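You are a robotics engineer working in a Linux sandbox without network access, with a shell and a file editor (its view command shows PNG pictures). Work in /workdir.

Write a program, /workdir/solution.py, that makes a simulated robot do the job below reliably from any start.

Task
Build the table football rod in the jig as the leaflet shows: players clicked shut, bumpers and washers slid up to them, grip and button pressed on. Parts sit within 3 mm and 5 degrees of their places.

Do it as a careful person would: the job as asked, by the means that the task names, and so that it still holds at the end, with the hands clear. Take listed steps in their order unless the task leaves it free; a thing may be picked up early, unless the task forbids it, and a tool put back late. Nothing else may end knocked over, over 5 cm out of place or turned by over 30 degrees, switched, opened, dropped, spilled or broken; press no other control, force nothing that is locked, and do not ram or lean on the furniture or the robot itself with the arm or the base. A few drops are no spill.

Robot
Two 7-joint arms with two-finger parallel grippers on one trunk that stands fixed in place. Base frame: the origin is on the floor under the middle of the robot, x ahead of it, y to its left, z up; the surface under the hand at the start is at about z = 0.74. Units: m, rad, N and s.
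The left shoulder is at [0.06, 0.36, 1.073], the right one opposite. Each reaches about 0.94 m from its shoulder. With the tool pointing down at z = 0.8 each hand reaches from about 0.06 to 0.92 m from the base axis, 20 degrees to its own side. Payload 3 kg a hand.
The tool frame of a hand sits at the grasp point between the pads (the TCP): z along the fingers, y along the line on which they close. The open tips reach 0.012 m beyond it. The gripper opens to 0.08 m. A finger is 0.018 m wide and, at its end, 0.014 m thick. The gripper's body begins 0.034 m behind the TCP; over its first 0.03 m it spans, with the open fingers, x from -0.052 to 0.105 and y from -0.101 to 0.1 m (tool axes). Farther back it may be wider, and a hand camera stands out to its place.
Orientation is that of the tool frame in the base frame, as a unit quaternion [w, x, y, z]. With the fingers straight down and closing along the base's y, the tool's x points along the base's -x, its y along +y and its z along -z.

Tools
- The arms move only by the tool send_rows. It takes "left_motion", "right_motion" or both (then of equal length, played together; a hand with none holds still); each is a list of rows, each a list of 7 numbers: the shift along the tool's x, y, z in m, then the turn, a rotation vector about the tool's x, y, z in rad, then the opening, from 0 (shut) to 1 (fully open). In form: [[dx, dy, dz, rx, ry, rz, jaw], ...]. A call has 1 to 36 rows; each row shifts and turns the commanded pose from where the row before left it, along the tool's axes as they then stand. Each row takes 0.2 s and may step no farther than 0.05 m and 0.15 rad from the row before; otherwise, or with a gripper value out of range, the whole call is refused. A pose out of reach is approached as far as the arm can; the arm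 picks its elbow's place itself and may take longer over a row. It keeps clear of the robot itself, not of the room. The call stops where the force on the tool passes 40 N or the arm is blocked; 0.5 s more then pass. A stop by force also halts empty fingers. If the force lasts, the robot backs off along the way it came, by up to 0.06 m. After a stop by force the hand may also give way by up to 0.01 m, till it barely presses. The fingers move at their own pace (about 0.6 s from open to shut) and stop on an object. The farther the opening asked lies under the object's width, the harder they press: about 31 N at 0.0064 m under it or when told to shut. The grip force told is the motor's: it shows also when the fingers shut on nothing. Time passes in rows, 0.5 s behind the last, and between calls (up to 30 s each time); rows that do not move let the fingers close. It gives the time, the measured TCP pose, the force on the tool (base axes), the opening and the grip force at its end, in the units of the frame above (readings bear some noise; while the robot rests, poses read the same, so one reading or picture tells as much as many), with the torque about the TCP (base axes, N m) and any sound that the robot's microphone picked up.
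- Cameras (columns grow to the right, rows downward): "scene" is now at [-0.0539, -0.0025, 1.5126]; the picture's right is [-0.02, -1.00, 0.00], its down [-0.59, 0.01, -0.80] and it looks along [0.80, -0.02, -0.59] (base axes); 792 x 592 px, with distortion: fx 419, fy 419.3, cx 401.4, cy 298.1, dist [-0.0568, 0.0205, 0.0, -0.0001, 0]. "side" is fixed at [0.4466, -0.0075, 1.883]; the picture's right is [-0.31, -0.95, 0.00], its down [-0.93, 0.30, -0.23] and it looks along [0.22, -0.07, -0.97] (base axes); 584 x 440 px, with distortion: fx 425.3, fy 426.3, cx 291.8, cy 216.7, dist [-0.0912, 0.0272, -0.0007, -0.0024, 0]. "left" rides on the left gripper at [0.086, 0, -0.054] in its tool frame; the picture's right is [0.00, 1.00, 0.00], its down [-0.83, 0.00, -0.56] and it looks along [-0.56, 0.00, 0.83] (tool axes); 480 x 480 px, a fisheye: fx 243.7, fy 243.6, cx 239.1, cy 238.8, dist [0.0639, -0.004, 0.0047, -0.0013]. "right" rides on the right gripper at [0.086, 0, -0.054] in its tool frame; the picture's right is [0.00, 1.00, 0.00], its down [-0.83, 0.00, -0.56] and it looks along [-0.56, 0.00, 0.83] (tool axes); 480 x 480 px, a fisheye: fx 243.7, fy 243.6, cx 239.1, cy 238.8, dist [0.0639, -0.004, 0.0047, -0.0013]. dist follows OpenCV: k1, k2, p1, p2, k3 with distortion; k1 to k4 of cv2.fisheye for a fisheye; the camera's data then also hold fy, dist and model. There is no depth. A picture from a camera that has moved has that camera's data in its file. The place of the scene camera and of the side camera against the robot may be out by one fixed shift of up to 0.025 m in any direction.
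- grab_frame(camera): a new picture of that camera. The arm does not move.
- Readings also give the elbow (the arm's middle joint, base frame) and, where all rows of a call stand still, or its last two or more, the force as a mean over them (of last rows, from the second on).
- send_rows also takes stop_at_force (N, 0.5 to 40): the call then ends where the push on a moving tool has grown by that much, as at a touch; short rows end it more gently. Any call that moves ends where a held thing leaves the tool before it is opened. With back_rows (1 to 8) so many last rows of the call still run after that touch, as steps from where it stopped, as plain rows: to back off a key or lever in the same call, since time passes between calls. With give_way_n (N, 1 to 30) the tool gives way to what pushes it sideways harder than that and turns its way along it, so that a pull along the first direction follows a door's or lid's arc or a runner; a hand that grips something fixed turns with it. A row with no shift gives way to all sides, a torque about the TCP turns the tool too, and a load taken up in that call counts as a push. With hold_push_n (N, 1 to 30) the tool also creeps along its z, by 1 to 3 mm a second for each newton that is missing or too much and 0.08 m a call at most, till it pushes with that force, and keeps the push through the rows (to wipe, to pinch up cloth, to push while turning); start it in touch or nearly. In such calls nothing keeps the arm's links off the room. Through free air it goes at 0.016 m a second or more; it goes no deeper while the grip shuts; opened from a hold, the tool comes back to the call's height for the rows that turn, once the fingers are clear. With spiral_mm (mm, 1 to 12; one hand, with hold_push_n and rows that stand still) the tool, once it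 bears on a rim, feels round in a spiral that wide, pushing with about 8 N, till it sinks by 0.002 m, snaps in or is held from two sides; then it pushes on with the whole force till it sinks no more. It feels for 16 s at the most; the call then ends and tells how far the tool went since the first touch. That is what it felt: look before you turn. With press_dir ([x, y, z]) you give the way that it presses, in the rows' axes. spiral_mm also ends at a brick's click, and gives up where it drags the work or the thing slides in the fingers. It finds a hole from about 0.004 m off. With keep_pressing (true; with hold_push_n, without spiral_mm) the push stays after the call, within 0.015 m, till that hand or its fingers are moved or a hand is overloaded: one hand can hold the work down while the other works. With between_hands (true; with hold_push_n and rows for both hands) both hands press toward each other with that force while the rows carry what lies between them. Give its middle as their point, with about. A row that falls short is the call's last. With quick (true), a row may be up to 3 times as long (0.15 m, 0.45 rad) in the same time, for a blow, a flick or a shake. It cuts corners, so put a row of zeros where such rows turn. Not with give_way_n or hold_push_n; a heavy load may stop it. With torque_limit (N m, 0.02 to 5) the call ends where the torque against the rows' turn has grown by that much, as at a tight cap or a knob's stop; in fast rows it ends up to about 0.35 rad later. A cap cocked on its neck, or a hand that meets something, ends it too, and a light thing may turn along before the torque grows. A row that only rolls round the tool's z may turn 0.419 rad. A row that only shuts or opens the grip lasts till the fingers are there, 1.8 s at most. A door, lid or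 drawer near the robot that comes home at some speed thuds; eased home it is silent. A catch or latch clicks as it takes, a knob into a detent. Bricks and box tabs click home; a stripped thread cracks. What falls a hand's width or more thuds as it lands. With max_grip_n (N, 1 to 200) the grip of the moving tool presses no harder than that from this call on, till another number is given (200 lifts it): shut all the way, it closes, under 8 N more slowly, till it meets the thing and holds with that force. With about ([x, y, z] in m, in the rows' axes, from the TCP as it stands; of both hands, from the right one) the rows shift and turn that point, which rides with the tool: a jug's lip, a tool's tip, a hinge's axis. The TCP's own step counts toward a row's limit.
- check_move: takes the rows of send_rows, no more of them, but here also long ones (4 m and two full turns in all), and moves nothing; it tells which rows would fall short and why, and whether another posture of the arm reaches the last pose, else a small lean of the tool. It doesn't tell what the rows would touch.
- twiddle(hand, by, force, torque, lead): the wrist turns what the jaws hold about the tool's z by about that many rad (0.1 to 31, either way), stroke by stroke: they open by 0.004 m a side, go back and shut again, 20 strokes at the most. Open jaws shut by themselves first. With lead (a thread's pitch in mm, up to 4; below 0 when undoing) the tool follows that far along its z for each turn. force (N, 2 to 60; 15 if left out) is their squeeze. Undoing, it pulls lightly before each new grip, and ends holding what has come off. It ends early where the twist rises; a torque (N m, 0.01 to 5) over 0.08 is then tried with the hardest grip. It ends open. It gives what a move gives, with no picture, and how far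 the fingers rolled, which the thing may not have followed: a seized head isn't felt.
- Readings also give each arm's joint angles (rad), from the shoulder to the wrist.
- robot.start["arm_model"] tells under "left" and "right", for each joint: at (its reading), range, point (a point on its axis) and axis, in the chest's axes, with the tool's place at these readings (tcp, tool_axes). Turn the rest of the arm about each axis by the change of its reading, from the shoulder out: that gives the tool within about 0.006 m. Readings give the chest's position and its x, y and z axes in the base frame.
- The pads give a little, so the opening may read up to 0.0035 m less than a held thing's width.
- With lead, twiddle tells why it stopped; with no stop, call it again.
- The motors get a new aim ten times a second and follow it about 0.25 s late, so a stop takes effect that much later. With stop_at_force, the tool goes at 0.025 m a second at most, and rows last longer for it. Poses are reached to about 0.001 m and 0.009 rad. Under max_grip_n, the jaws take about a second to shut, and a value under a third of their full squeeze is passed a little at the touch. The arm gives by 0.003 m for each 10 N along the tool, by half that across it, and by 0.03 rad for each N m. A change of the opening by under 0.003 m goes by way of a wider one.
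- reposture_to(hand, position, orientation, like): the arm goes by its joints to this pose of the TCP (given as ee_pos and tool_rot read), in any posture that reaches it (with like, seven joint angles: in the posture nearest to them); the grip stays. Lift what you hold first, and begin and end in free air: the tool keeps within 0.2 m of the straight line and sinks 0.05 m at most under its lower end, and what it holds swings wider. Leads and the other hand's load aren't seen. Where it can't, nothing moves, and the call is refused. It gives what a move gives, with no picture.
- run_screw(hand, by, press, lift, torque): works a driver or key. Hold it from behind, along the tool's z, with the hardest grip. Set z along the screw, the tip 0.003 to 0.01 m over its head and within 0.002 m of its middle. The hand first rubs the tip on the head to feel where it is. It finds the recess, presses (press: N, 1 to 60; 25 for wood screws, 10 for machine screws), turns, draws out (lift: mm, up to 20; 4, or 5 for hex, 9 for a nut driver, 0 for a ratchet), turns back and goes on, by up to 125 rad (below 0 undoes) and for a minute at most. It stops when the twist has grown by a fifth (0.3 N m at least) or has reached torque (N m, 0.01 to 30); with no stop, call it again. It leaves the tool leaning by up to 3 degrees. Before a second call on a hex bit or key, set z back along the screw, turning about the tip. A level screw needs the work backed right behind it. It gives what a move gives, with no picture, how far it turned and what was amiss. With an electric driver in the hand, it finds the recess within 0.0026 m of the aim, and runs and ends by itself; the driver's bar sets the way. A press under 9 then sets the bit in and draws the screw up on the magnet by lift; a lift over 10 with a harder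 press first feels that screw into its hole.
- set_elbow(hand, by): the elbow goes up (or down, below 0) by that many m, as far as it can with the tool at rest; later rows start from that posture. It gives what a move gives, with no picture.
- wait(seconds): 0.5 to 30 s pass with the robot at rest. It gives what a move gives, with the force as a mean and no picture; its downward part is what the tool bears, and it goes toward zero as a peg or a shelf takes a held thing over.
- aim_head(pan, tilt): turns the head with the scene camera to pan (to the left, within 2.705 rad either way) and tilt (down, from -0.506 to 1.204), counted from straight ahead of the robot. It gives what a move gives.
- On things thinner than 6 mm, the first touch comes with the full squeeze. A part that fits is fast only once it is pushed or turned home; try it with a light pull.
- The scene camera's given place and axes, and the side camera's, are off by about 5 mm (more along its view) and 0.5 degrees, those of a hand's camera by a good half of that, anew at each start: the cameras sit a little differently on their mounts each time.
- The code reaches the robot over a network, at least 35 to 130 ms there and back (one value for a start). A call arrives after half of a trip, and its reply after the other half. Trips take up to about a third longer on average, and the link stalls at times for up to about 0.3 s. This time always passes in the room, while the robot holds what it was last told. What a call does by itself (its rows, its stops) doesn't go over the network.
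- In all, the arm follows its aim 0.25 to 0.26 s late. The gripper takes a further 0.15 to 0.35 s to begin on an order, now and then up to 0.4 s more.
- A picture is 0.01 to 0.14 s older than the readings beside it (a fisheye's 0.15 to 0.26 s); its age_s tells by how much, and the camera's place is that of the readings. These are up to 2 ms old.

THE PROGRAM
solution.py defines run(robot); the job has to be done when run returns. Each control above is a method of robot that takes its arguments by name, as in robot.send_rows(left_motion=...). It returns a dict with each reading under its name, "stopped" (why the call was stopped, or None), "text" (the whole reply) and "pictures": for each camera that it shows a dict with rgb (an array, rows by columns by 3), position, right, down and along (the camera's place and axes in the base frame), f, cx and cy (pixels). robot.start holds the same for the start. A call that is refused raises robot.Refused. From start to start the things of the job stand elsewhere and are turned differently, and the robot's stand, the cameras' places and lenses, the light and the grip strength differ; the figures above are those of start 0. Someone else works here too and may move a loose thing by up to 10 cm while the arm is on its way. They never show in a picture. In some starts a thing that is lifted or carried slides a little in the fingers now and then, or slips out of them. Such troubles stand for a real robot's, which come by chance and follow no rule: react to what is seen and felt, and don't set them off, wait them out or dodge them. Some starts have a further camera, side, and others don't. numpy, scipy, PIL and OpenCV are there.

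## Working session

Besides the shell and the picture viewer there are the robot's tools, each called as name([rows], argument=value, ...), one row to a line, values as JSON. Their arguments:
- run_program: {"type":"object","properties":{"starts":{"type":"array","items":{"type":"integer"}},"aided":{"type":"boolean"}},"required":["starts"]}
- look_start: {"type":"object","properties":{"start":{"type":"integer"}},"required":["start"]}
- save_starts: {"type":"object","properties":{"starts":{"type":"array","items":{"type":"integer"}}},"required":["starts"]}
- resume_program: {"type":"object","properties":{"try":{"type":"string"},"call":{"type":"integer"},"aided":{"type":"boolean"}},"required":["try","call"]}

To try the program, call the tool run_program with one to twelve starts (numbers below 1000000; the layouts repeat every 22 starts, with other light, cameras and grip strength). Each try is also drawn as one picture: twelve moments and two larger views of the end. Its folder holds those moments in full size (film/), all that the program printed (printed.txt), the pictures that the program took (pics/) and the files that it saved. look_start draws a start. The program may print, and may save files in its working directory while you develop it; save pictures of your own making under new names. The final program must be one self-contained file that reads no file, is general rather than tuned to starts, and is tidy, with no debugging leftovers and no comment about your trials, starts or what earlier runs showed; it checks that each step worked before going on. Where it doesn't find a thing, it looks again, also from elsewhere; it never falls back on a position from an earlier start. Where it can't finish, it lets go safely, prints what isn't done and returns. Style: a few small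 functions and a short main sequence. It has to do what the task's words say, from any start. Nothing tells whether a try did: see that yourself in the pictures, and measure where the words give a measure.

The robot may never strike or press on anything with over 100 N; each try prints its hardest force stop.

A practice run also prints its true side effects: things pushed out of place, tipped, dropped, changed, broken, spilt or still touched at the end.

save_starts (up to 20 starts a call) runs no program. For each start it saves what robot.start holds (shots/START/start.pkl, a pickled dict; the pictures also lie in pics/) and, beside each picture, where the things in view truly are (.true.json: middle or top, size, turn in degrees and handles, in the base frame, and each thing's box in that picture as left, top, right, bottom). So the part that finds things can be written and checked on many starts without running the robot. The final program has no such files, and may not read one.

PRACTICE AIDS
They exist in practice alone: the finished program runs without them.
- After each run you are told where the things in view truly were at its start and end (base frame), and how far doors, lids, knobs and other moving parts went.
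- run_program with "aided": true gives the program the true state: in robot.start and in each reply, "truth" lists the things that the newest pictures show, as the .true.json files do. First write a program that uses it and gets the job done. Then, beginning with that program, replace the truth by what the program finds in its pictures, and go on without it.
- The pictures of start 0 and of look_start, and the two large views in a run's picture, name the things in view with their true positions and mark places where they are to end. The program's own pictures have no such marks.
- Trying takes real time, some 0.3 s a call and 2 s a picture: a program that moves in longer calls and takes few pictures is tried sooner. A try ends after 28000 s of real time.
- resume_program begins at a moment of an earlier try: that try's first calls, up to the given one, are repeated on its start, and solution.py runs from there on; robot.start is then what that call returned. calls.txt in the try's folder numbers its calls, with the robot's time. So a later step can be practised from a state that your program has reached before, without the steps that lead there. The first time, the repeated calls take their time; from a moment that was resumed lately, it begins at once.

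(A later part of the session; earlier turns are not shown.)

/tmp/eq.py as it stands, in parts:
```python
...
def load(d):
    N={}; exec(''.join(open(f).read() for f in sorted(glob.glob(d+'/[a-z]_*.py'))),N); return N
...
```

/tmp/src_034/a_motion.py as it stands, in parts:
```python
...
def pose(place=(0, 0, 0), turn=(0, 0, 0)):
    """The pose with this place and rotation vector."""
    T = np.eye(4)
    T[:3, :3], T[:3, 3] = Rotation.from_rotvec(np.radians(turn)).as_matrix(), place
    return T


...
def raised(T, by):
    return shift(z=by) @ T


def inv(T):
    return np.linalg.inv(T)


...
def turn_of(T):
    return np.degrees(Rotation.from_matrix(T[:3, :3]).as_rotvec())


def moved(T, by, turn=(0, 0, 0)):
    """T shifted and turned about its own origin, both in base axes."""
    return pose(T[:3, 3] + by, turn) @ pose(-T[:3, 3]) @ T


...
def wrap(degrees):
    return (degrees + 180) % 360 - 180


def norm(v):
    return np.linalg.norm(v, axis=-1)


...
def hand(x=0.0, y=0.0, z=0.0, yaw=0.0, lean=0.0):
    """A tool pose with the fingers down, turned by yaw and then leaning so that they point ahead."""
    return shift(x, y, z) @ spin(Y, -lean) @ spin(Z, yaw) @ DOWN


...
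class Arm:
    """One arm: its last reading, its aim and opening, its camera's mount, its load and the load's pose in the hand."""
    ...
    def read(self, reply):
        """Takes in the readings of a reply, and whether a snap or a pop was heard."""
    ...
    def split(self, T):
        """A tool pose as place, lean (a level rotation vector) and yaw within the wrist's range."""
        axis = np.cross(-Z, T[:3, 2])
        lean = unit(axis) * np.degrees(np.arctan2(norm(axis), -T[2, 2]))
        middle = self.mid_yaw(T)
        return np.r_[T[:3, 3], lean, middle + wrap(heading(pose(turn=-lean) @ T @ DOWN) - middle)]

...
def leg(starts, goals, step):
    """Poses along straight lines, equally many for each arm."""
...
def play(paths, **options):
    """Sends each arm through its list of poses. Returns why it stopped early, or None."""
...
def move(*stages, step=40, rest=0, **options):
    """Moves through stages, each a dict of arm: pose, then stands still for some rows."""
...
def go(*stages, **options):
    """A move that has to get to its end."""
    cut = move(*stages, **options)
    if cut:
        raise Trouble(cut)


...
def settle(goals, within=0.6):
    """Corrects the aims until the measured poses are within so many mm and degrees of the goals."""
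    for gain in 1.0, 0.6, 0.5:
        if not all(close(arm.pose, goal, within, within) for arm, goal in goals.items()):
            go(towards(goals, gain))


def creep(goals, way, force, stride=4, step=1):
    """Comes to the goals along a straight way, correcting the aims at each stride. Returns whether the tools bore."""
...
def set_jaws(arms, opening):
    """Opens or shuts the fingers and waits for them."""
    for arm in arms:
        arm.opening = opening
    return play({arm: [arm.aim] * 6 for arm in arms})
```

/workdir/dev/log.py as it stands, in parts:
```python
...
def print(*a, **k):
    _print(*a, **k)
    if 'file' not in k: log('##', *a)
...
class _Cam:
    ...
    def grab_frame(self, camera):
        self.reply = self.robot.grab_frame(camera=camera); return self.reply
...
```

```bash
cd /workdir && python - <<'E'
import json,glob,os,numpy as np
calls=[l.split() for l in open('runs/034_start303/calls.txt')]
grabs=[(int(c[0]),c[1]) for c in calls if c[3]=='grab_frame']
pics=[f for f in sorted(glob.glob('runs/034_start303/pics/*.json')) if not os.path.basename(f).startswith('000')]
print(len(grabs),len(pics))
for (n,t),f in zip(grabs,pics):
    if 330<n<545:
        d=json.load(open(f)); print(n,t,os.path.basename(f), np.round(np.array(d['position'])*1000), [k for k in d if 'time' in k])
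E
grep -n "JIG" src/b_vision.py | head
```

```text
183 183
353 573.7 397_right.json [ 805. -237.  875.] []
355 575.0 399_right.json [ 805. -237.  910.] []
358 582.0 403_left.json [632. 117. 892.] []
360 583.8 405_left.json [632. 117. 848.] []
370 602.0 415_left.json [780. 489. 852.] []
407 658.6 454_left.json [809. 375. 876.] []
409 660.0 456_left.json [809. 375. 911.] []
412 667.3 459_right.json [ 637. -202.  890.] []
414 668.9 461_right.json [ 636. -202.  846.] []
427 695.6 475_right.json [ 826. -144. 1004.] []
428 695.7 476_left.json [531. 328. 984.] []
430 698.7 478_right.json [ 815. -463. 1005.] []
431 698.8 479_left.json [531.  38. 983.] []
433 703.7 481_right.json [535. -40. 982.] []
434 703.9 482_left.json [ 812.  461. 1005.] []
436 706.8 484_right.json [ 535. -330.  983.] []
437 706.9 485_left.json [ 822.  140. 1004.] []
439 732.9 488_right.json [ 614. -170. 1053.] []
440 733.0 489_left.json [ 612.  500. 1055.] []
442 736.0 491_right.json [ 616. -501. 1054.] []
443 736.1 492_left.json [ 610.  168. 1052.] []
446 771.0 495_left.json [633. 169. 891.] []
448 773.0 498_left.json [633. 169. 847.] []
459 794.5 509_left.json [767.  -2. 843.] []
471 819.6 522_right.json [772.  -2. 881.] []
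473 821.2 524_right.json [773.  -4. 835.] []
486 849.5 537_right.json [ 825. -145. 1004.] []
487 849.6 538_left.json [533. 329. 983.] []
489 852.6 540_right.json [ 815. -464. 1005.] []
490 852.7 541_left.json [533.  39. 985.] []
492 857.7 544_right.json [534. -41. 983.] []
493 857.8 545_left.json [ 813.  464. 1005.] []
495 860.8 547_right.json [ 534. -330.  984.] []
496 860.9 548_left.json [ 823.  143. 1006.] []
498 895.9 550_right.json [ 613. -170. 1053.] []
499 896.0 551_left.json [ 612.  500. 1054.] []
501 899.0 553_right.json [ 613. -501. 1053.] []
502 899.1 554_left.json [ 612.  169. 1054.] []
505 934.7 558_right.json [ 677. -310.  861.] []
507 938.1 560_right.json [ 676. -311.  816.] []
529 987.7 583_right.json [ 825. -145. 1004.] []
530 988.0 584_left.json [532. 329. 982.] []
532 990.9 586_right.json [ 815. -462. 1004.] []
533 991.1 587_left.json [534.  39. 981.] []
535 996.0 589_right.json [534. -41. 982.] []
536 996.1 590_left.json [ 812.  464. 1004.] []
538 999.0 592_right.json [ 535. -330.  982.] []
539 999.2 593_left.json [ 823.  144. 1003.] []
541 1026.7 595_right.json [ 614. -172. 1053.] []
542 1026.8 596_left.json [ 611.  499. 1053.] []
544 1029.7 598_right.json [ 615. -501. 1053.] []
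```

```bash
cd /workdir && sed -n 414,427p runs/034_start303/calls.txt | tr '\n' ';'; grep -n "JIG" src/*.py | head -5
```

```text
414 668.9 s grab_frame;415 670.2 s send_rows;416 671.2 s send_rows;417 672.6 s send_rows;418 674.0 s send_rows;419 675.5 s send_rows;420 677.9 s send_rows;421 679.7 s send_rows;422 682.0 s send_rows;423 684.3 s send_rows;424 687.2 s send_rows;425 690.6 s send_rows;426 695.5 s send_rows;427 695.6 s grab_frame;src/c_search.py:56:JIG = Kind('jig', jig_outline, [(x, nest + y, -13, DARK, weight) for nest in NESTS.values() for x, y, weight in FIGURE],
src/d_plan.py:4:PLATE, TRAY, RACK = (JIG.low, JIG.high), ((-189, -200, -53), (-151, 200, -45)), ((82, -272, -53), (108, 272, -41))
src/e_bench.py:102:        for T in search(JIG, self.views, TABLE_HEIGHT, 1):
```

```bash
cd /workdir && cat > dev/x_watch.py <<'E'

# ---- practice only: repeats a carry and watches where the washer goes
class _Robot:
    def __init__(self, robot):
        self.robot = robot
        self.start = dict(robot.start, **{'chest position': [0, 0, 1.073], 'arm_model': {n: {'point': [[0.06, 0.36 * s, 0]]} for n, s in (('left', 1), ('right', -1))}})
    def __getattr__(self, k): return getattr(self.robot, k)
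def run(robot):
    arm = Arm(_Robot(robot), 'right'); arm.opening = 0
    print(arm.split(arm.pose).round(1), arm.width)
    print(move({arm: hand(780, -324, 798, 90)}, step=STEP, rest=1), arm.pose[:3, 3].round(), arm.width, arm.reply['time_s'])
    print([l for l in arm.reply['text'].split('\n') if 'heard' in l])
    for k in range(14):
        r = robot.grab_frame(camera='side' if k % 2 else 'right')
        print(round(r['time_s'], 2), [(1000 * np.array(t['centre'])).round().tolist() + [t.get('yaw'), t.get('tilt')] for t in r['truth'] if 'washer' in t['name'] and t['centre'][1] < 0])
        if k > 5: robot.wait(seconds=0.5)
STEP = 40
E
cat src/a_motion.py dev/x_watch.py > solution.py; sed -n 56,58p src/c_search.py
```

```text
JIG = Kind('jig', jig_outline, [(x, nest + y, -13, DARK, weight) for nest in NESTS.values() for x, y, weight in FIGURE],
           (-100, -235, -53), (52, 235, -41), lying(53), 0.4)
SHELLS, RINGS, PRESSED = (PEGGED, STRIPED), (BUMPER, WASHER), (GRIP, BUTTON)
```

resume_program(try="034_start303", call=421, aided=true)

```text
start 303: the program crashed; ended at 682 s after 2 calls; force stops 0; side effects: none; picture: runs/036_start303/film.png
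truly, at the start (base frame, m): steel rod middle [0.905, 0.07, 0.777], turned 90.0 degrees; pegged player shell middle [0.745, 0.343, 0.749], turned -115.0 degrees; pegged player shell middle [0.79, 0.565, 0.749], turned 126.0 degrees; pegged player shell middle [0.695, 0.462, 0.749], turned 74.0 degrees; rubber bumper middle [0.639, 0.205, 0.763], turned 0.0 degrees; nylon washer middle [0.641, 0.256, 0.763], turned -180.0 degrees; rubber bumper middle [0.639, -0.065, 0.763], turned 0.0 degrees; nylon washer middle [0.641, -0.116, 0.763], turned -180.0 degrees; striped player shell middle [0.677, -0.223, 0.746], turned -131.0 degrees; striped player shell middle [0.796, -0.379, 0.746], turned 122.0 degrees; striped player shell middle [0.671, -0.387, 0.746], turned 16.0 degrees; wooden grip middle [0.641, 0.1, 0.762], turned 180.0 degrees; end button middle [0.641, 0.001, 0.761], turned 134.0 degrees
truly, at the end (base frame, m): steel rod middle [0.81, 0.033, 0.793], turned 171.0 degrees; pegged player shell middle [0.787, 0.239, 0.789], turned -90.0 degrees; pegged player shell middle [0.788, -0.101, 0.789], turned -90.0 degrees; pegged player shell middle [0.787, 0.069, 0.789], turned -90.0 degrees; rubber bumper middle [0.81, 0.269, 0.792], turned -180.0 degrees; nylon washer middle [0.641, 0.256, 0.763], turned 180.0 degrees; rubber bumper middle [0.81, -0.133, 0.792], turned 0.0 degrees; nylon washer middle [0.801, -0.207, 0.755], turned 180.0 degrees; striped player shell middle [0.788, -0.101, 0.8], turned -90.0 degrees; striped player shell middle [0.787, 0.069, 0.8], turned -91.0 degrees; striped player shell middle [0.787, 0.239, 0.8], turned -90.0 degrees; wooden grip middle [0.641, 0.1, 0.762], turned 180.0 degrees; end button middle [0.641, 0.001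, 0.761], turned 134.0 degrees
truly, parts that move: floor fan vanes turns from 0 (shut) to 180 (open) degrees: 0 at the start, 0 to 0 on the way, 0 at the end
[ 6.404e+02 -1.158e+02  7.929e+02 -2.000e-01 -4.700e+00  0.000e+00
  8.990e+01] 28.400000000000002
stopped in row 9 (right hand): the held thing left the tool; the commanded pose is now the measured one [ 780. -326.  798.] 0.0 682.0
[]
Traceback (most recent call last):
  File "solution.py", line 245, in run
    print(round(r['time_s'], 2), [(1000 * np.array(t['centre'])).round().tolist() + [t.get('yaw'), t.get('tilt')] for t in r['truth'] if 'washer' in t['name'] and t['centre'][1] < 0])
                ~^^^^^^^^^^
KeyError: 'time_s'
```

```bash
cd /workdir && sed -i "s/print(round(r\['time_s'\], 2), /print(k, /; s/for k in range(14):/for k in range(20):/; s/if k > 5: robot.wait(seconds=0.5)/if k % 2: robot.wait(seconds=0.5 if k < 10 else 1.5)/" dev/x_watch.py && cat src/a_motion.py dev/x_watch.py > solution.py
```

```text
(no output)
```

resume_program(try="034_start303", call=421, aided=true)

```text
start 303: the program ran to its end; ended at 700 s after 31 calls; force stops 0; side effects: rod washer is still touched; picture: runs/037_start303/film.png
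truly, at the start (base frame, m): steel rod middle [0.905, 0.07, 0.777], turned 90.0 degrees; pegged player shell middle [0.745, 0.343, 0.749], turned -115.0 degrees; pegged player shell middle [0.79, 0.565, 0.749], turned 126.0 degrees; pegged player shell middle [0.695, 0.462, 0.749], turned 74.0 degrees; rubber bumper middle [0.639, 0.205, 0.763], turned 0.0 degrees; nylon washer middle [0.641, 0.256, 0.763], turned -180.0 degrees; rubber bumper middle [0.639, -0.065, 0.763], turned 0.0 degrees; nylon washer middle [0.641, -0.116, 0.763], turned -180.0 degrees; striped player shell middle [0.677, -0.223, 0.746], turned -131.0 degrees; striped player shell middle [0.796, -0.379, 0.746], turned 122.0 degrees; striped player shell middle [0.671, -0.387, 0.746], turned 16.0 degrees; wooden grip middle [0.641, 0.1, 0.762], turned 180.0 degrees; end button middle [0.641, 0.001, 0.761], turned 134.0 degrees
truly, at the end (base frame, m): steel rod middle [0.81, 0.033, 0.793], turned 171.0 degrees; pegged player shell middle [0.787, 0.239, 0.789], turned -90.0 degrees; pegged player shell middle [0.788, -0.101, 0.789], turned -90.0 degrees; pegged player shell middle [0.787, 0.069, 0.789], turned -90.0 degrees; rubber bumper middle [0.81, 0.269, 0.792], turned -180.0 degrees; nylon washer middle [0.641, 0.256, 0.763], turned 180.0 degrees; rubber bumper middle [0.81, -0.133, 0.792], turned 0.0 degrees; nylon washer middle [0.78, -0.325, 0.793], turned 179.0 degrees; striped player shell middle [0.788, -0.101, 0.8], turned -90.0 degrees; striped player shell middle [0.787, 0.069, 0.8], turned -91.0 degrees; striped player shell middle [0.787, 0.239, 0.8], turned -90.0 degrees; wooden grip middle [0.641, 0.1, 0.762], turned 180.0 degrees; end button middle [0.641, 0.001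, 0.761], turned 134.0 degrees
[ 6.404e+02 -1.158e+02  7.929e+02 -2.000e-01 -4.700e+00  0.000e+00
  8.990e+01] 28.400000000000002
None [ 780. -325.  798.] 28.400000000000002 682.1
[]
0 [[780.0, -325.0, 793.0, 179.0, 90]]
1 [[780.0, -325.0, 793.0, 179.0, 90]]
2 [[780.0, -325.0, 793.0, 179.0, 90]]
3 [[780.0, -325.0, 793.0, 179.0, 90]]
4 [[780.0, -325.0, 793.0, 179.0, 90]]
5 [[780.0, -325.0, 793.0, 179.0, 90]]
6 [[780.0, -325.0, 793.0, 179.0, 90]]
7 [[780.0, -325.0, 793.0, 179.0, 90]]
8 [[780.0, -324.0, 793.0, 179.0, 90]]
9 [[780.0, -324.0, 793.0, 179.0, 90]]
10 [[780.0, -325.0, 793.0, 179.0, 90]]
11 [[780.0, -325.0, 793.0, 179.0, 90]]
12 [[780.0, -325.0, 793.0, 179.0, 90]]
13 [[780.0, -325.0, 793.0, 179.0, 90]]
14 [[780.0, -325.0, 793.0, 179.0, 90]]
15 [[780.0, -325.0, 793.0, 179.0, 90]]
16 [[780.0, -325.0, 793.0, 179.0, 90]]
17 [[780.0, -325.0, 793.0, 179.0, 90]]
18 [[780.0, -324.0, 793.0, 179.0, 90]]
19 [[780.0, -325.0, 793.0, 179.0, 90]]
```

```bash
cd /workdir && cat > dev/x_watch.py <<'E'

# ---- practice only: lets go of the held washer at several speeds and watches where it goes
class _Robot:
    def __init__(self, robot):
        self.robot = robot
        self.start = dict(robot.start, **{'chest position': [0, 0, 1.073], 'arm_model': {n: {'point': [[0.06, 0.36 * s, 0]]} for n, s in (('left', 1), ('right', -1))}})
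    def __getattr__(self, k): return getattr(self.robot, k)
def spot(robot):
    for camera in 'side', 'right', 'scene':
        w = [t for t in robot.grab_frame(camera=camera)['truth'] if 'washer' in t['name'] and t['centre'][1] < 0]
        if w: return 1000 * np.array(w[0]['centre']), w[0].get('yaw'), w[0].get('tilt')
    return None, None, None
def run(robot):
    arm = Arm(_Robot(robot), 'right'); arm.opening = 0
    for v, z in TRIALS:
        v = np.array([*v, 0.0]); drop = np.array([660, -300, z])
        go({arm: hand(*(drop - 6 * v + [0, 0, 40]), 90)}, {arm: hand(*(drop - 6 * v), 90)}, rest=1)
        rows = []
        for k in range(1, 11):
            T = hand(*(drop + (k - 6) * v), 90); d, arm.aim = inv(arm.aim) @ T, T
            rows.append([*(d[:3, 3] / 1000).tolist(), 0, 0, 0, 40 / 80 if k >= 6 else 0.0])
        arm.read(robot.send_rows(right_motion=rows)); arm.aim = arm.pose; arm.opening = 46
        track = []
        for w in 0.5, 1, 2, 4, 8:
            p, yaw, tilt = spot(robot); track.append(None if p is None else p.round().astype(int).tolist()); robot.wait(seconds=w)
        go({arm: raised(arm.aim, 150)})
        p, yaw, tilt = spot(robot)
        print('v', v[:2] * 5, 'z', z, track, p, yaw, tilt)
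        if p is None or p[2] < 750 or p[0] > 870: return
        tool = hand(p[0], p[1], p[2] + 5.3, 90 + wrap(2 * yaw) / 2, 5)
        go({arm: raised(tool, 60)}); settle({arm: raised(tool, 20)}); go({arm: tool}, step=5); settle({arm: tool}); set_jaws([arm], 0)
        go({arm: raised(arm.aim, 50)})
TRIALS = [((4, 0), 798), ((8, 0), 798), ((12, 0), 798), ((4, -7), 798), ((0, -25), 798), ((20, 0), 798)]
E
cat src/a_motion.py dev/x_watch.py > solution.py
```

```text
(no output)
```

resume_program(try="034_start303", call=421, aided=true)

```text
start 303: the program ran to its end; ended at 706 s after 14 calls; force stops 0; side effects: none; picture: runs/038_start303/film.png
truly, at the start (base frame, m): steel rod middle [0.905, 0.07, 0.777], turned 90.0 degrees; pegged player shell middle [0.745, 0.343, 0.749], turned -115.0 degrees; pegged player shell middle [0.79, 0.565, 0.749], turned 126.0 degrees; pegged player shell middle [0.695, 0.462, 0.749], turned 74.0 degrees; rubber bumper middle [0.639, 0.205, 0.763], turned 0.0 degrees; nylon washer middle [0.641, 0.256, 0.763], turned -180.0 degrees; rubber bumper middle [0.639, -0.065, 0.763], turned 0.0 degrees; nylon washer middle [0.641, -0.116, 0.763], turned -180.0 degrees; striped player shell middle [0.677, -0.223, 0.746], turned -131.0 degrees; striped player shell middle [0.796, -0.379, 0.746], turned 122.0 degrees; striped player shell middle [0.671, -0.387, 0.746], turned 16.0 degrees; wooden grip middle [0.641, 0.1, 0.762], turned 180.0 degrees; end button middle [0.641, 0.001, 0.761], turned 134.0 degrees
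truly, at the end (base frame, m): steel rod middle [0.81, 0.033, 0.793], turned 171.0 degrees; pegged player shell middle [0.787, 0.239, 0.789], turned -90.0 degrees; pegged player shell middle [0.788, -0.101, 0.789], turned -90.0 degrees; pegged player shell middle [0.787, 0.069, 0.789], turned -90.0 degrees; rubber bumper middle [0.81, 0.269, 0.792], turned -180.0 degrees; nylon washer middle [0.641, 0.256, 0.763], turned 180.0 degrees; rubber bumper middle [0.81, -0.133, 0.792], turned 0.0 degrees; nylon washer middle [0.666, -0.27, 0.743], turned -97.0 degrees; striped player shell middle [0.788, -0.101, 0.8], turned -90.0 degrees; striped player shell middle [0.787, 0.069, 0.8], turned -91.0 degrees; striped player shell middle [0.787, 0.239, 0.8], turned -90.0 degrees; wooden grip middle [0.641, 0.1, 0.762], turned 180.0 degrees; end button middle [0.641, 0.001, 0.761], turned 134.0 degrees
v [20.  0.] z 798 [[666, -270, 743], [666, -270, 743], [666, -270, 743], [666, -270, 743], [666, -270, 743]] [ 666. -270.  743.] -97.0 0
```

```bash
cd /workdir && python - <<'E'
import json,glob,os,numpy as np
R='runs/034_start301'
calls=[l.split() for l in open(R+'/calls.txt')]
grabs=[(int(c[0]),c[1]) for c in calls if c[3]=='grab_frame']
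pics=[f for f in sorted(glob.glob(R+'/pics/*.json')) if not os.path.basename(f).startswith('000')]
for (n,t),f in zip(grabs,pics):
    if 240<n<340:
        d=json.load(open(f)); print(n,t,os.path.basename(f), np.round(np.array(d['position'])*1000),end='; ')
E
cat > dev/x_roll.py <<'E'

# ---- practice only: lets go of the round parts in mid-carry and reports where they end
import os
class _Robot:
    def __init__(self, robot):
        self.robot = robot
        self.start = dict(robot.start, **{'chest position': [0, 0, 1.073], 'arm_model': {n: {'point': [[0.06, 0.36 * s, 0]]} for n, s in (('left', 1), ('right', -1))}})
    def __getattr__(self, k): return getattr(self.robot, k)
def run(robot):
    R = _Robot(robot); right, left = Arm(R, 'right'), Arm(R, 'left'); y0 = -130
    rng = np.random.default_rng(int.from_bytes(os.urandom(4), 'little'))
    go({a: raised(a.aim, 60) for a in (right, left)}, {a: hand(650, 560 * a.side, 1000) for a in (right, left)})
    for name, arm, x, dy, z, gy, rise, lane_rise in [('bumper', right, 639, -135, 768.2, -402, 12, 12), ('bumper', left, 639, 135, 768.2, 332, 12, 12),
            ('washer', right, 641.3, -186, 768.2, -394, 0, 0), ('washer', left, 641.3, 186, 768.2, 324, 0, 0),
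            ('grip', right, 641.3, 45, 768, -423, 40, 10), ('button', right, 641, -79, 768.3, -460, 40, 0)]:
        arm.opening = 46; yaw = -90 * arm.side
        tool = hand(x, y0 + dy, z, yaw)
        go({arm: raised(tool, 120)}, {arm: raised(tool, 20)}, rest=1); settle({arm: raised(tool, 20)})
        if not move({arm: tool}, step=5, stop_at_force=5):
            set_jaws([arm], 0)
        if 22 < arm.width < 31:
            go({arm: raised(arm.aim, 25)}, step=8)
            goal = hand(780, y0 + gy, 798, yaw); a = arm.aim
            if WAY == 'lane':
                stages = [(raised(a, lane_rise), 10), (moved(raised(a, lane_rise), (675 - x) * X), 6), (moved(raised(goal, lane_rise), -105 * X), 12), (goal, 6)]
            else:
                step = 40 if WAY == 'now' else 10
                stages = [(raised(a, rise), step), (raised(goal, rise), step), (goal, step)]
            path = [a]
            for T, step in stages: path += leg({arm: path[-1]}, {arm: T}, step)[arm] + [T]
            gone = np.cumsum([norm((p - q)[:2, 3]) for p, q in zip(path, path[1:])])
            first = int(np.searchsorted(gone, rng.uniform(0.03, 0.98) * gone[-1])); path = (path[1:] + path[-1:] * 5)[:first + 5]
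            if first > 25: play({arm: path[:first - 20]}); path, first = path[first - 20:], 20
            rows = []
            for i, T in enumerate(path):
                d, arm.aim = inv(arm.aim) @ T, T
                rows.append([*(d[:3, 3] / 1000).tolist(), *np.radians(turn_of(d)).tolist(), (arm.width + 10) / 80 if i >= first else 0.0])
            arm.read(robot.send_rows(**{arm.name + '_motion': rows})); arm.aim = arm.pose; arm.opening = 46
            print(WAY, name, arm.name[0], path[first][:2, 3].round(), end='; ')
        else:
            arm.opening = 46; set_jaws([arm], 46)
        go({arm: raised(arm.aim, 120)}, {arm: hand(650, 560 * arm.side, 1000)}); robot.wait(seconds=10)
    robot.wait(seconds=20)
E
(cat src/a_motion.py dev/x_roll.py; echo "WAY = 'now'") > solution.py
```

```text
250 409.4 288_right.json [683.  42. 853.]; 260 422.5 299_right.json [686.  40. 853.]; 262 423.8 301_right.json [686.  40. 888.]; 264 428.0 303_right.json [ 634. -352.  891.]; 266 429.6 305_right.json [ 632. -350.  846.]; 275 443.6 315_right.json [ 782. -616.  853.]; 315 506.4 357_right.json [ 809. -436.  875.]; 317 507.8 360_right.json [ 809. -436.  909.]; 320 515.4 363_left.json [636.  91. 894.]; 322 516.9 365_left.json [636.  90. 849.]; 332 532.2 375_left.json [777. 289. 852.]; 
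```

resume_program(try="034_start301", call=262, aided=true)

```text
start 301: the program ran to its end; ended at 620 s after 54 calls; force stops 0; side effects: none; picture: runs/039_start301/film.png
truly, at the start (base frame, m): steel rod middle [0.905, -0.13, 0.777], turned 90.0 degrees; pegged player shell middle [0.673, 0.127, 0.749], turned -69.0 degrees; pegged player shell middle [0.77, 0.218, 0.749], turned -88.0 degrees; pegged player shell middle [0.76, 0.353, 0.749], turned -105.0 degrees; rubber bumper middle [0.639, 0.005, 0.763], turned 0.0 degrees; nylon washer middle [0.641, 0.056, 0.763], turned -180.0 degrees; rubber bumper middle [0.639, -0.265, 0.763], turned 0.0 degrees; nylon washer middle [0.642, -0.316, 0.763], turned -180.0 degrees; striped player shell middle [0.582, -0.187, 0.746], turned 6.0 degrees; striped player shell middle [0.772, -0.47, 0.746], turned -3.0 degrees; striped player shell middle [0.625, -0.497, 0.746], turned 74.0 degrees; wooden grip middle [0.641, -0.1, 0.762], turned 180.0 degrees; end button middle [0.641, -0.199, 0.761], turned 134.0 degrees
truly, at the end (base frame, m): steel rod middle [0.81, -0.165, 0.793], turned 90.0 degrees; pegged player shell middle [0.788, -0.3, 0.789], turned -90.0 degrees; pegged player shell middle [0.787, -0.13, 0.789], turned -90.0 degrees; pegged player shell middle [0.787, 0.04, 0.789], turned -90.0 degrees; rubber bumper middle [0.732, 0.195, 0.752], turned 134.0 degrees; nylon washer middle [0.641, 0.056, 0.763], turned -180.0 degrees; rubber bumper middle [0.746, -0.436, 0.755], turned 178.0 degrees; nylon washer middle [0.801, -0.464, 0.755], turned 0.0 degrees; striped player shell middle [0.788, -0.3, 0.799], turned -90.0 degrees; striped player shell middle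 [0.787, 0.04, 0.8], turned -90.0 degrees; striped player shell middle [0.787, -0.13, 0.8], turned -90.0 degrees; wooden grip middle [0.674, -0.238, 0.754], turned 0.0 degrees; end button middle [0.641, -0.199, 0.761], turned 134.0 degrees; floor fan vanes middle [0.45, 0.764, 0.99], turned to 0.0 degrees (shut 0.0, open 180.0)
truly, parts that move: floor fan vanes turns from 0 (shut) to 180 (open) degrees: 0 at the start, 0 to 0 on the way, 0 at the end
now bumper r [ 727. -432.]; now bumper l [720. 118.]; now washer r [ 740. -465.]; now grip r [ 684. -229.];
```

```bash
cd /workdir && python - <<'E'
s=open('dev/x_roll.py').read()
s=s.replace("""        if not move({arm: tool}, step=5, stop_at_force=5):
            set_jaws([arm], 0)""","""        creep({arm: tool}, -20 * Z, 6, 10, 3)
        if arm.pose[2, 3] < z + 3:
            set_jaws([arm], 0)""")
open('dev/x_roll.py','w').write(s)
E
(cat src/a_motion.py dev/x_roll.py; echo "WAY = 'now'") > solution.py
```

```text
(no output)
```

resume_program(try="034_start301", call=262, aided=true)

```text
start 301: the program ran to its end; ended at 639 s after 66 calls; force stops 0; side effects: rod button on the floor; picture: runs/040_start301/film.png
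truly, at the start (base frame, m): steel rod middle [0.905, -0.13, 0.777], turned 90.0 degrees; pegged player shell middle [0.673, 0.127, 0.749], turned -69.0 degrees; pegged player shell middle [0.77, 0.218, 0.749], turned -88.0 degrees; pegged player shell middle [0.76, 0.353, 0.749], turned -105.0 degrees; rubber bumper middle [0.639, 0.005, 0.763], turned 0.0 degrees; nylon washer middle [0.641, 0.056, 0.763], turned -180.0 degrees; rubber bumper middle [0.639, -0.265, 0.763], turned 0.0 degrees; nylon washer middle [0.642, -0.316, 0.763], turned -180.0 degrees; striped player shell middle [0.582, -0.187, 0.746], turned 6.0 degrees; striped player shell middle [0.772, -0.47, 0.746], turned -3.0 degrees; striped player shell middle [0.625, -0.497, 0.746], turned 74.0 degrees; wooden grip middle [0.641, -0.1, 0.762], turned 180.0 degrees; end button middle [0.641, -0.199, 0.761], turned 134.0 degrees
truly, at the end (base frame, m): steel rod middle [0.81, -0.165, 0.793], turned 41.0 degrees; pegged player shell middle [0.787, -0.3, 0.789], turned -90.0 degrees; pegged player shell middle [0.787, -0.13, 0.789], turned -90.0 degrees; pegged player shell middle [0.787, 0.04, 0.789], turned -90.0 degrees; rubber bumper middle [0.675, 0.019, 0.755], turned -94.0 degrees; nylon washer middle [0.763, 0.134, 0.743], turned -179.0 degrees; rubber bumper middle [0.648, -0.409, 0.755], turned -173.0 degrees; nylon washer middle [0.735, -0.453, 0.743], turned 165.0 degrees; striped player shell middle [0.787, -0.3, 0.8], turned -90.0 degrees; striped player shell middle [0.787, 0.04, 0.8], turned -90.0 degrees; striped player shell middle [0.787, -0.13, 0.8], turned -90.0 degrees; wooden grip middle [0.677, -0.392, 0.754], turned 29.0 degrees; end button middle [1.553, -0.482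, 0.013], turned -168.0 degrees; floor fan vanes middle [0.45, 0.764, 0.99], turned to 0.0 degrees (shut 0.0, open 180.0)
truly, parts that move: floor fan vanes turns from 0 (shut) to 180 (open) degrees: 0 at the start, 0 to 0 on the way, 0 at the end
now bumper r [ 692. -365.]; now bumper l [659.  33.]; now washer r [ 721. -435.]; now washer l [753. 167.]; now grip r [ 716. -336.]; now button r [ 717. -417.];
```

resume_program(try="034_start301", call=262, aided=true)

```text
start 301: the program ran to its end; ended at 647 s after 73 calls; force stops 0; side effects: rod button on the floor; picture: runs/041_start301/film.png
truly, at the start (base frame, m): steel rod middle [0.905, -0.13, 0.777], turned 90.0 degrees; pegged player shell middle [0.673, 0.127, 0.749], turned -69.0 degrees; pegged player shell middle [0.77, 0.218, 0.749], turned -88.0 degrees; pegged player shell middle [0.76, 0.353, 0.749], turned -105.0 degrees; rubber bumper middle [0.639, 0.005, 0.763], turned 0.0 degrees; nylon washer middle [0.641, 0.056, 0.763], turned -180.0 degrees; rubber bumper middle [0.639, -0.265, 0.763], turned 0.0 degrees; nylon washer middle [0.642, -0.316, 0.763], turned -180.0 degrees; striped player shell middle [0.582, -0.187, 0.746], turned 6.0 degrees; striped player shell middle [0.772, -0.47, 0.746], turned -3.0 degrees; striped player shell middle [0.625, -0.497, 0.746], turned 74.0 degrees; wooden grip middle [0.641, -0.1, 0.762], turned 180.0 degrees; end button middle [0.641, -0.199, 0.761], turned 134.0 degrees
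truly, at the end (base frame, m): steel rod middle [0.81, -0.165, 0.793], turned 62.0 degrees; pegged player shell middle [0.787, -0.3, 0.789], turned -90.0 degrees; pegged player shell middle [0.787, -0.13, 0.789], turned -90.0 degrees; pegged player shell middle [0.787, 0.04, 0.789], turned -90.0 degrees; rubber bumper middle [0.776, 0.201, 0.754], turned 0.0 degrees; nylon washer middle [0.777, 0.194, 0.783], turned 180.0 degrees; rubber bumper middle [0.619, -0.354, 0.755], turned -4.0 degrees; nylon washer middle [0.747, -0.448, 0.755], turned 179.0 degrees; striped player shell middle [0.787, -0.3, 0.799], turned -90.0 degrees; striped player shell middle [0.787, 0.04, 0.8], turned -90.0 degrees; striped player shell middle [0.787, -0.13, 0.8], turned -90.0 degrees; wooden grip middle [0.639, -0.292, 0.763], turned -90.0 degrees; end button middle [0.341, -3.347, 0.013], turned -77.0 degrees; floor fan vanes middle [0.45, 0.764, 0.99], turned to 0.0 degrees (shut 0.0, open 180.0)
truly, parts that move: floor fan vanes turns from 0 (shut) to 180 (open) degrees: 0 at the start, 0 to 0 on the way, 0 at the end
now bumper r [ 657. -299.]; now bumper l [760. 174.]; now washer r [ 721. -435.]; now washer l [780. 194.]; now grip r [ 704. -301.]; now button r [ 705. -383.];
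```

resume_program(try="034_start301", call=262, aided=true)

```text
start 301: the program ran to its end; ended at 641 s after 70 calls; force stops 0; side effects: none; picture: runs/042_start301/film.png
truly, at the start (base frame, m): steel rod middle [0.905, -0.13, 0.777], turned 90.0 degrees; pegged player shell middle [0.673, 0.127, 0.749], turned -69.0 degrees; pegged player shell middle [0.77, 0.218, 0.749], turned -88.0 degrees; pegged player shell middle [0.76, 0.353, 0.749], turned -105.0 degrees; rubber bumper middle [0.639, 0.005, 0.763], turned 0.0 degrees; nylon washer middle [0.641, 0.056, 0.763], turned -180.0 degrees; rubber bumper middle [0.639, -0.265, 0.763], turned 0.0 degrees; nylon washer middle [0.642, -0.316, 0.763], turned -180.0 degrees; striped player shell middle [0.582, -0.187, 0.746], turned 6.0 degrees; striped player shell middle [0.772, -0.47, 0.746], turned -3.0 degrees; striped player shell middle [0.625, -0.497, 0.746], turned 74.0 degrees; wooden grip middle [0.641, -0.1, 0.762], turned 180.0 degrees; end button middle [0.641, -0.199, 0.761], turned 134.0 degrees
truly, at the end (base frame, m): steel rod middle [0.81, -0.165, 0.793], turned -180.0 degrees; pegged player shell middle [0.787, -0.3, 0.789], turned -90.0 degrees; pegged player shell middle [0.787, -0.13, 0.789], turned -90.0 degrees; pegged player shell middle [0.787, 0.04, 0.789], turned -90.0 degrees; rubber bumper middle [0.877, 0.123, 0.755], turned 0.0 degrees; nylon washer middle [0.823, 0.188, 0.755], turned 0.0 degrees; rubber bumper middle [0.664, -0.407, 0.755], turned 0.0 degrees; nylon washer middle [0.705, -0.457, 0.755], turned 1.0 degrees; striped player shell middle [0.787, -0.3, 0.801], turned -89.0 degrees; striped player shell middle [0.787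, 0.04, 0.8], turned -90.0 degrees; striped player shell middle [0.787, -0.13, 0.8], turned -90.0 degrees; wooden grip middle [0.675, -0.207, 0.754], turned -180.0 degrees; end button middle [0.641, -0.199, 0.761], turned 134.0 degrees; floor fan vanes middle [0.45, 0.764, 0.99], turned to 0.0 degrees (shut 0.0, open 180.0)
truly, parts that move: floor fan vanes turns from 0 (shut) to 180 (open) degrees: 0 at the start, 0 to 0 on the way, 0 at the end
now bumper r [ 692. -365.]; now bumper l [719. 117.]; now washer r [ 661. -346.]; now washer l [780. 194.]; now grip r [ 673. -193.];
```

```bash
cd /workdir && (cat src/a_motion.py dev/x_roll.py; echo "WAY = 'lane'") > solution.py
```

```text
(no output)
```

resume_program(try="034_start301", call=262, aided=true)

```text
start 301: the program ran to its end; ended at 660 s after 74 calls; force stops 0; side effects: none; picture: runs/043_start301/film.png
truly, at the start (base frame, m): steel rod middle [0.905, -0.13, 0.777], turned 90.0 degrees; pegged player shell middle [0.673, 0.127, 0.749], turned -69.0 degrees; pegged player shell middle [0.77, 0.218, 0.749], turned -88.0 degrees; pegged player shell middle [0.76, 0.353, 0.749], turned -105.0 degrees; rubber bumper middle [0.639, 0.005, 0.763], turned 0.0 degrees; nylon washer middle [0.641, 0.056, 0.763], turned -180.0 degrees; rubber bumper middle [0.639, -0.265, 0.763], turned 0.0 degrees; nylon washer middle [0.642, -0.316, 0.763], turned -180.0 degrees; striped player shell middle [0.582, -0.187, 0.746], turned 6.0 degrees; striped player shell middle [0.772, -0.47, 0.746], turned -3.0 degrees; striped player shell middle [0.625, -0.497, 0.746], turned 74.0 degrees; wooden grip middle [0.641, -0.1, 0.762], turned 180.0 degrees; end button middle [0.641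, -0.199, 0.761], turned 134.0 degrees
truly, at the end (base frame, m): steel rod middle [0.81, -0.165, 0.793], turned 65.0 degrees; pegged player shell middle [0.787, -0.3, 0.789], turned -90.0 degrees; pegged player shell middle [0.787, -0.13, 0.789], turned -90.0 degrees; pegged player shell middle [0.787, 0.04, 0.789], turned -90.0 degrees; rubber bumper middle [0.674, 0.053, 0.754], turned 0.0 degrees; nylon washer middle [0.641, 0.056, 0.763], turned -180.0 degrees; rubber bumper middle [0.681, -0.412, 0.752], turned -60.0 degrees; nylon washer middle [0.667, -0.494, 0.743], turned 121.0 degrees; striped player shell middle [0.787, -0.3, 0.801], turned -89.0 degrees; striped player shell middle [0.787, 0.04, 0.8], turned -90.0 degrees; striped player shell middle [0.787, -0.13, 0.8], turned -90.0 degrees; wooden grip middle [0.63, -0.379, 0.754], turned -15.0 degrees; end button middle [0.675, -0.275, 0.75], turned 55.0 degrees; floor fan vanes middle [0.45, 0.764, 0.99], turned to 0.0 degrees (shut 0.0, open 180.0)
truly, parts that move: floor fan vanes turns from 0 (shut) to 180 (open) degrees: 0 at the start, 0 to 0 on the way, 0 at the end
lane bumper r [ 675. -428.]; lane bumper l [676.  51.]; lane washer r [ 675. -455.]; lane grip r [ 674. -378.]; lane button r [ 675. -258.];
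```

resume_program(try="034_start301", call=262, aided=true)

```text
start 301: the program ran to its end; ended at 671 s after 74 calls; force stops 0; side effects: none; picture: runs/044_start301/film.png
truly, at the start (base frame, m): steel rod middle [0.905, -0.13, 0.777], turned 90.0 degrees; pegged player shell middle [0.673, 0.127, 0.749], turned -69.0 degrees; pegged player shell middle [0.77, 0.218, 0.749], turned -88.0 degrees; pegged player shell middle [0.76, 0.353, 0.749], turned -105.0 degrees; rubber bumper middle [0.639, 0.005, 0.763], turned 0.0 degrees; nylon washer middle [0.641, 0.056, 0.763], turned -180.0 degrees; rubber bumper middle [0.639, -0.265, 0.763], turned 0.0 degrees; nylon washer middle [0.642, -0.316, 0.763], turned -180.0 degrees; striped player shell middle [0.582, -0.187, 0.746], turned 6.0 degrees; striped player shell middle [0.772, -0.47, 0.746], turned -3.0 degrees; striped player shell middle [0.625, -0.497, 0.746], turned 74.0 degrees; wooden grip middle [0.641, -0.1, 0.762], turned 180.0 degrees; end button middle [0.641, -0.199, 0.761], turned 134.0 degrees
truly, at the end (base frame, m): steel rod middle [0.81, -0.165, 0.793], turned 69.0 degrees; pegged player shell middle [0.787, -0.3, 0.789], turned -90.0 degrees; pegged player shell middle [0.787, -0.13, 0.789], turned -90.0 degrees; pegged player shell middle [0.788, 0.04, 0.789], turned -90.0 degrees; rubber bumper middle [0.676, 0.291, 0.752], turned 125.0 degrees; nylon washer middle [0.686, 0.057, 0.755], turned 177.0 degrees; rubber bumper middle [0.639, -0.533, 0.755], turned -179.0 degrees; nylon washer middle [0.681, -0.398, 0.743], turned 90.0 degrees; striped player shell middle [0.787, -0.3, 0.8], turned -90.0 degrees; striped player shell middle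 [0.788, 0.04, 0.8], turned -90.0 degrees; striped player shell middle [0.787, -0.13, 0.8], turned -90.0 degrees; wooden grip middle [0.668, -0.35, 0.755], turned -18.0 degrees; end button middle [0.678, -0.581, 0.753], turned 155.0 degrees; floor fan vanes middle [0.45, 0.764, 0.99], turned to 0.0 degrees (shut 0.0, open 180.0)
truly, parts that move: floor fan vanes turns from 0 (shut) to 180 (open) degrees: 0 at the start, 0 to 0 on the way, 0 at the end
lane bumper r [ 728. -532.]; lane bumper l [675. 202.]; lane washer r [ 674. -363.]; lane washer l [653.  57.]; lane grip r [ 675. -342.]; lane button r [ 681. -590.];
```

resume_program(try="034_start301", call=262, aided=true)

```text
start 301: the program ran to its end; ended at 657 s after 70 calls; force stops 0; side effects: rod washer on the floor; picture: runs/045_start301/film.png
truly, at the start (base frame, m): steel rod middle [0.905, -0.13, 0.777], turned 90.0 degrees; pegged player shell middle [0.673, 0.127, 0.749], turned -69.0 degrees; pegged player shell middle [0.77, 0.218, 0.749], turned -88.0 degrees; pegged player shell middle [0.76, 0.353, 0.749], turned -105.0 degrees; rubber bumper middle [0.639, 0.005, 0.763], turned 0.0 degrees; nylon washer middle [0.641, 0.056, 0.763], turned -180.0 degrees; rubber bumper middle [0.639, -0.265, 0.763], turned 0.0 degrees; nylon washer middle [0.642, -0.316, 0.763], turned -180.0 degrees; striped player shell middle [0.582, -0.187, 0.746], turned 6.0 degrees; striped player shell middle [0.772, -0.47, 0.746], turned -3.0 degrees; striped player shell middle [0.625, -0.497, 0.746], turned 74.0 degrees; wooden grip middle [0.641, -0.1, 0.762], turned 180.0 degrees; end button middle [0.641, -0.199, 0.761], turned 134.0 degrees
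truly, at the end (base frame, m): steel rod middle [0.81, -0.165, 0.793], turned 60.0 degrees; pegged player shell middle [0.787, -0.3, 0.789], turned -90.0 degrees; pegged player shell middle [0.787, -0.13, 0.789], turned -90.0 degrees; pegged player shell middle [0.788, 0.04, 0.789], turned -90.0 degrees; rubber bumper middle [0.676, 0.117, 0.755], turned -1.0 degrees; nylon washer middle [0.681, 0.195, 0.755], turned -180.0 degrees; rubber bumper middle [0.736, -0.393, 0.755], turned -173.0 degrees; nylon washer middle [0.247, -0.337, 0.015], turned 0.0 degrees; striped player shell middle [0.787, -0.3, 0.8], turned -90.0 degrees; striped player shell middle [0.788, 0.04, 0.8], turned -90.0 degrees; striped player shell middle [0.787, -0.13, 0.8], turned -90.0 degrees; wooden grip middle [0.647, -0.386, 0.755], turned 10.0 degrees; end button middle [0.675, -0.231, 0.75], turned 91.0 degrees; floor fan vanes middle [0.45, 0.764, 0.99], turned to 0.0 degrees (shut 0.0, open 180.0)
truly, parts that move: floor fan vanes turns from 0 (shut) to 180 (open) degrees: 0 at the start, 0 to 0 on the way, 0 at the end
lane bumper r [ 675. -451.]; lane bumper l [675. 121.]; lane washer r [ 674. -318.]; lane washer l [675. 194.]; lane grip r [ 675. -353.]; lane button r [ 670. -209.];
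```

resume_program(try="034_start301", call=262, aided=true)

```text
start 301: the program ran to its end; ended at 655 s after 70 calls; force stops 0; side effects: none; picture: runs/046_start301/film.png
truly, at the start (base frame, m): steel rod middle [0.905, -0.13, 0.777], turned 90.0 degrees; pegged player shell middle [0.673, 0.127, 0.749], turned -69.0 degrees; pegged player shell middle [0.77, 0.218, 0.749], turned -88.0 degrees; pegged player shell middle [0.76, 0.353, 0.749], turned -105.0 degrees; rubber bumper middle [0.639, 0.005, 0.763], turned 0.0 degrees; nylon washer middle [0.641, 0.056, 0.763], turned -180.0 degrees; rubber bumper middle [0.639, -0.265, 0.763], turned 0.0 degrees; nylon washer middle [0.642, -0.316, 0.763], turned -180.0 degrees; striped player shell middle [0.582, -0.187, 0.746], turned 6.0 degrees; striped player shell middle [0.772, -0.47, 0.746], turned -3.0 degrees; striped player shell middle [0.625, -0.497, 0.746], turned 74.0 degrees; wooden grip middle [0.641, -0.1, 0.762], turned 180.0 degrees; end button middle [0.641, -0.199, 0.761], turned 134.0 degrees
truly, at the end (base frame, m): steel rod middle [0.809, -0.165, 0.793], turned 59.0 degrees; pegged player shell middle [0.787, -0.3, 0.789], turned -90.0 degrees; pegged player shell middle [0.787, -0.13, 0.789], turned -90.0 degrees; pegged player shell middle [0.787, 0.04, 0.789], turned -90.0 degrees; rubber bumper middle [0.661, 0.186, 0.752], turned -157.0 degrees; nylon washer middle [0.69, 0.195, 0.755], turned -179.0 degrees; rubber bumper middle [0.666, -0.464, 0.752], turned -108.0 degrees; nylon washer middle [0.642, -0.316, 0.763], turned -180.0 degrees; striped player shell middle [0.787, -0.3, 0.8], turned -90.0 degrees; striped player shell middle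 [0.787, 0.04, 0.8], turned -89.0 degrees; striped player shell middle [0.787, -0.13, 0.8], turned -90.0 degrees; wooden grip middle [0.679, -0.151, 0.754], turned 180.0 degrees; end button middle [0.675, -0.327, 0.75], turned 87.0 degrees; floor fan vanes middle [0.45, 0.764, 0.99], turned to 0.0 degrees (shut 0.0, open 180.0)
truly, parts that move: floor fan vanes turns from 0 (shut) to 180 (open) degrees: 0 at the start, 0 to 0 on the way, 0 at the end
lane bumper r [ 675. -474.]; lane bumper l [675. 156.]; lane washer l [728. 194.]; lane grip r [ 673. -134.]; lane button r [ 675. -304.];
```

```bash
cd /workdir && cat src/[a-z]_*.py > solution.py && cmp solution.py /tmp/solution_034.py && cmp solution.py runs/034_start303/solution.py && echo "clean build restored"
```

```text
clean build restored
```

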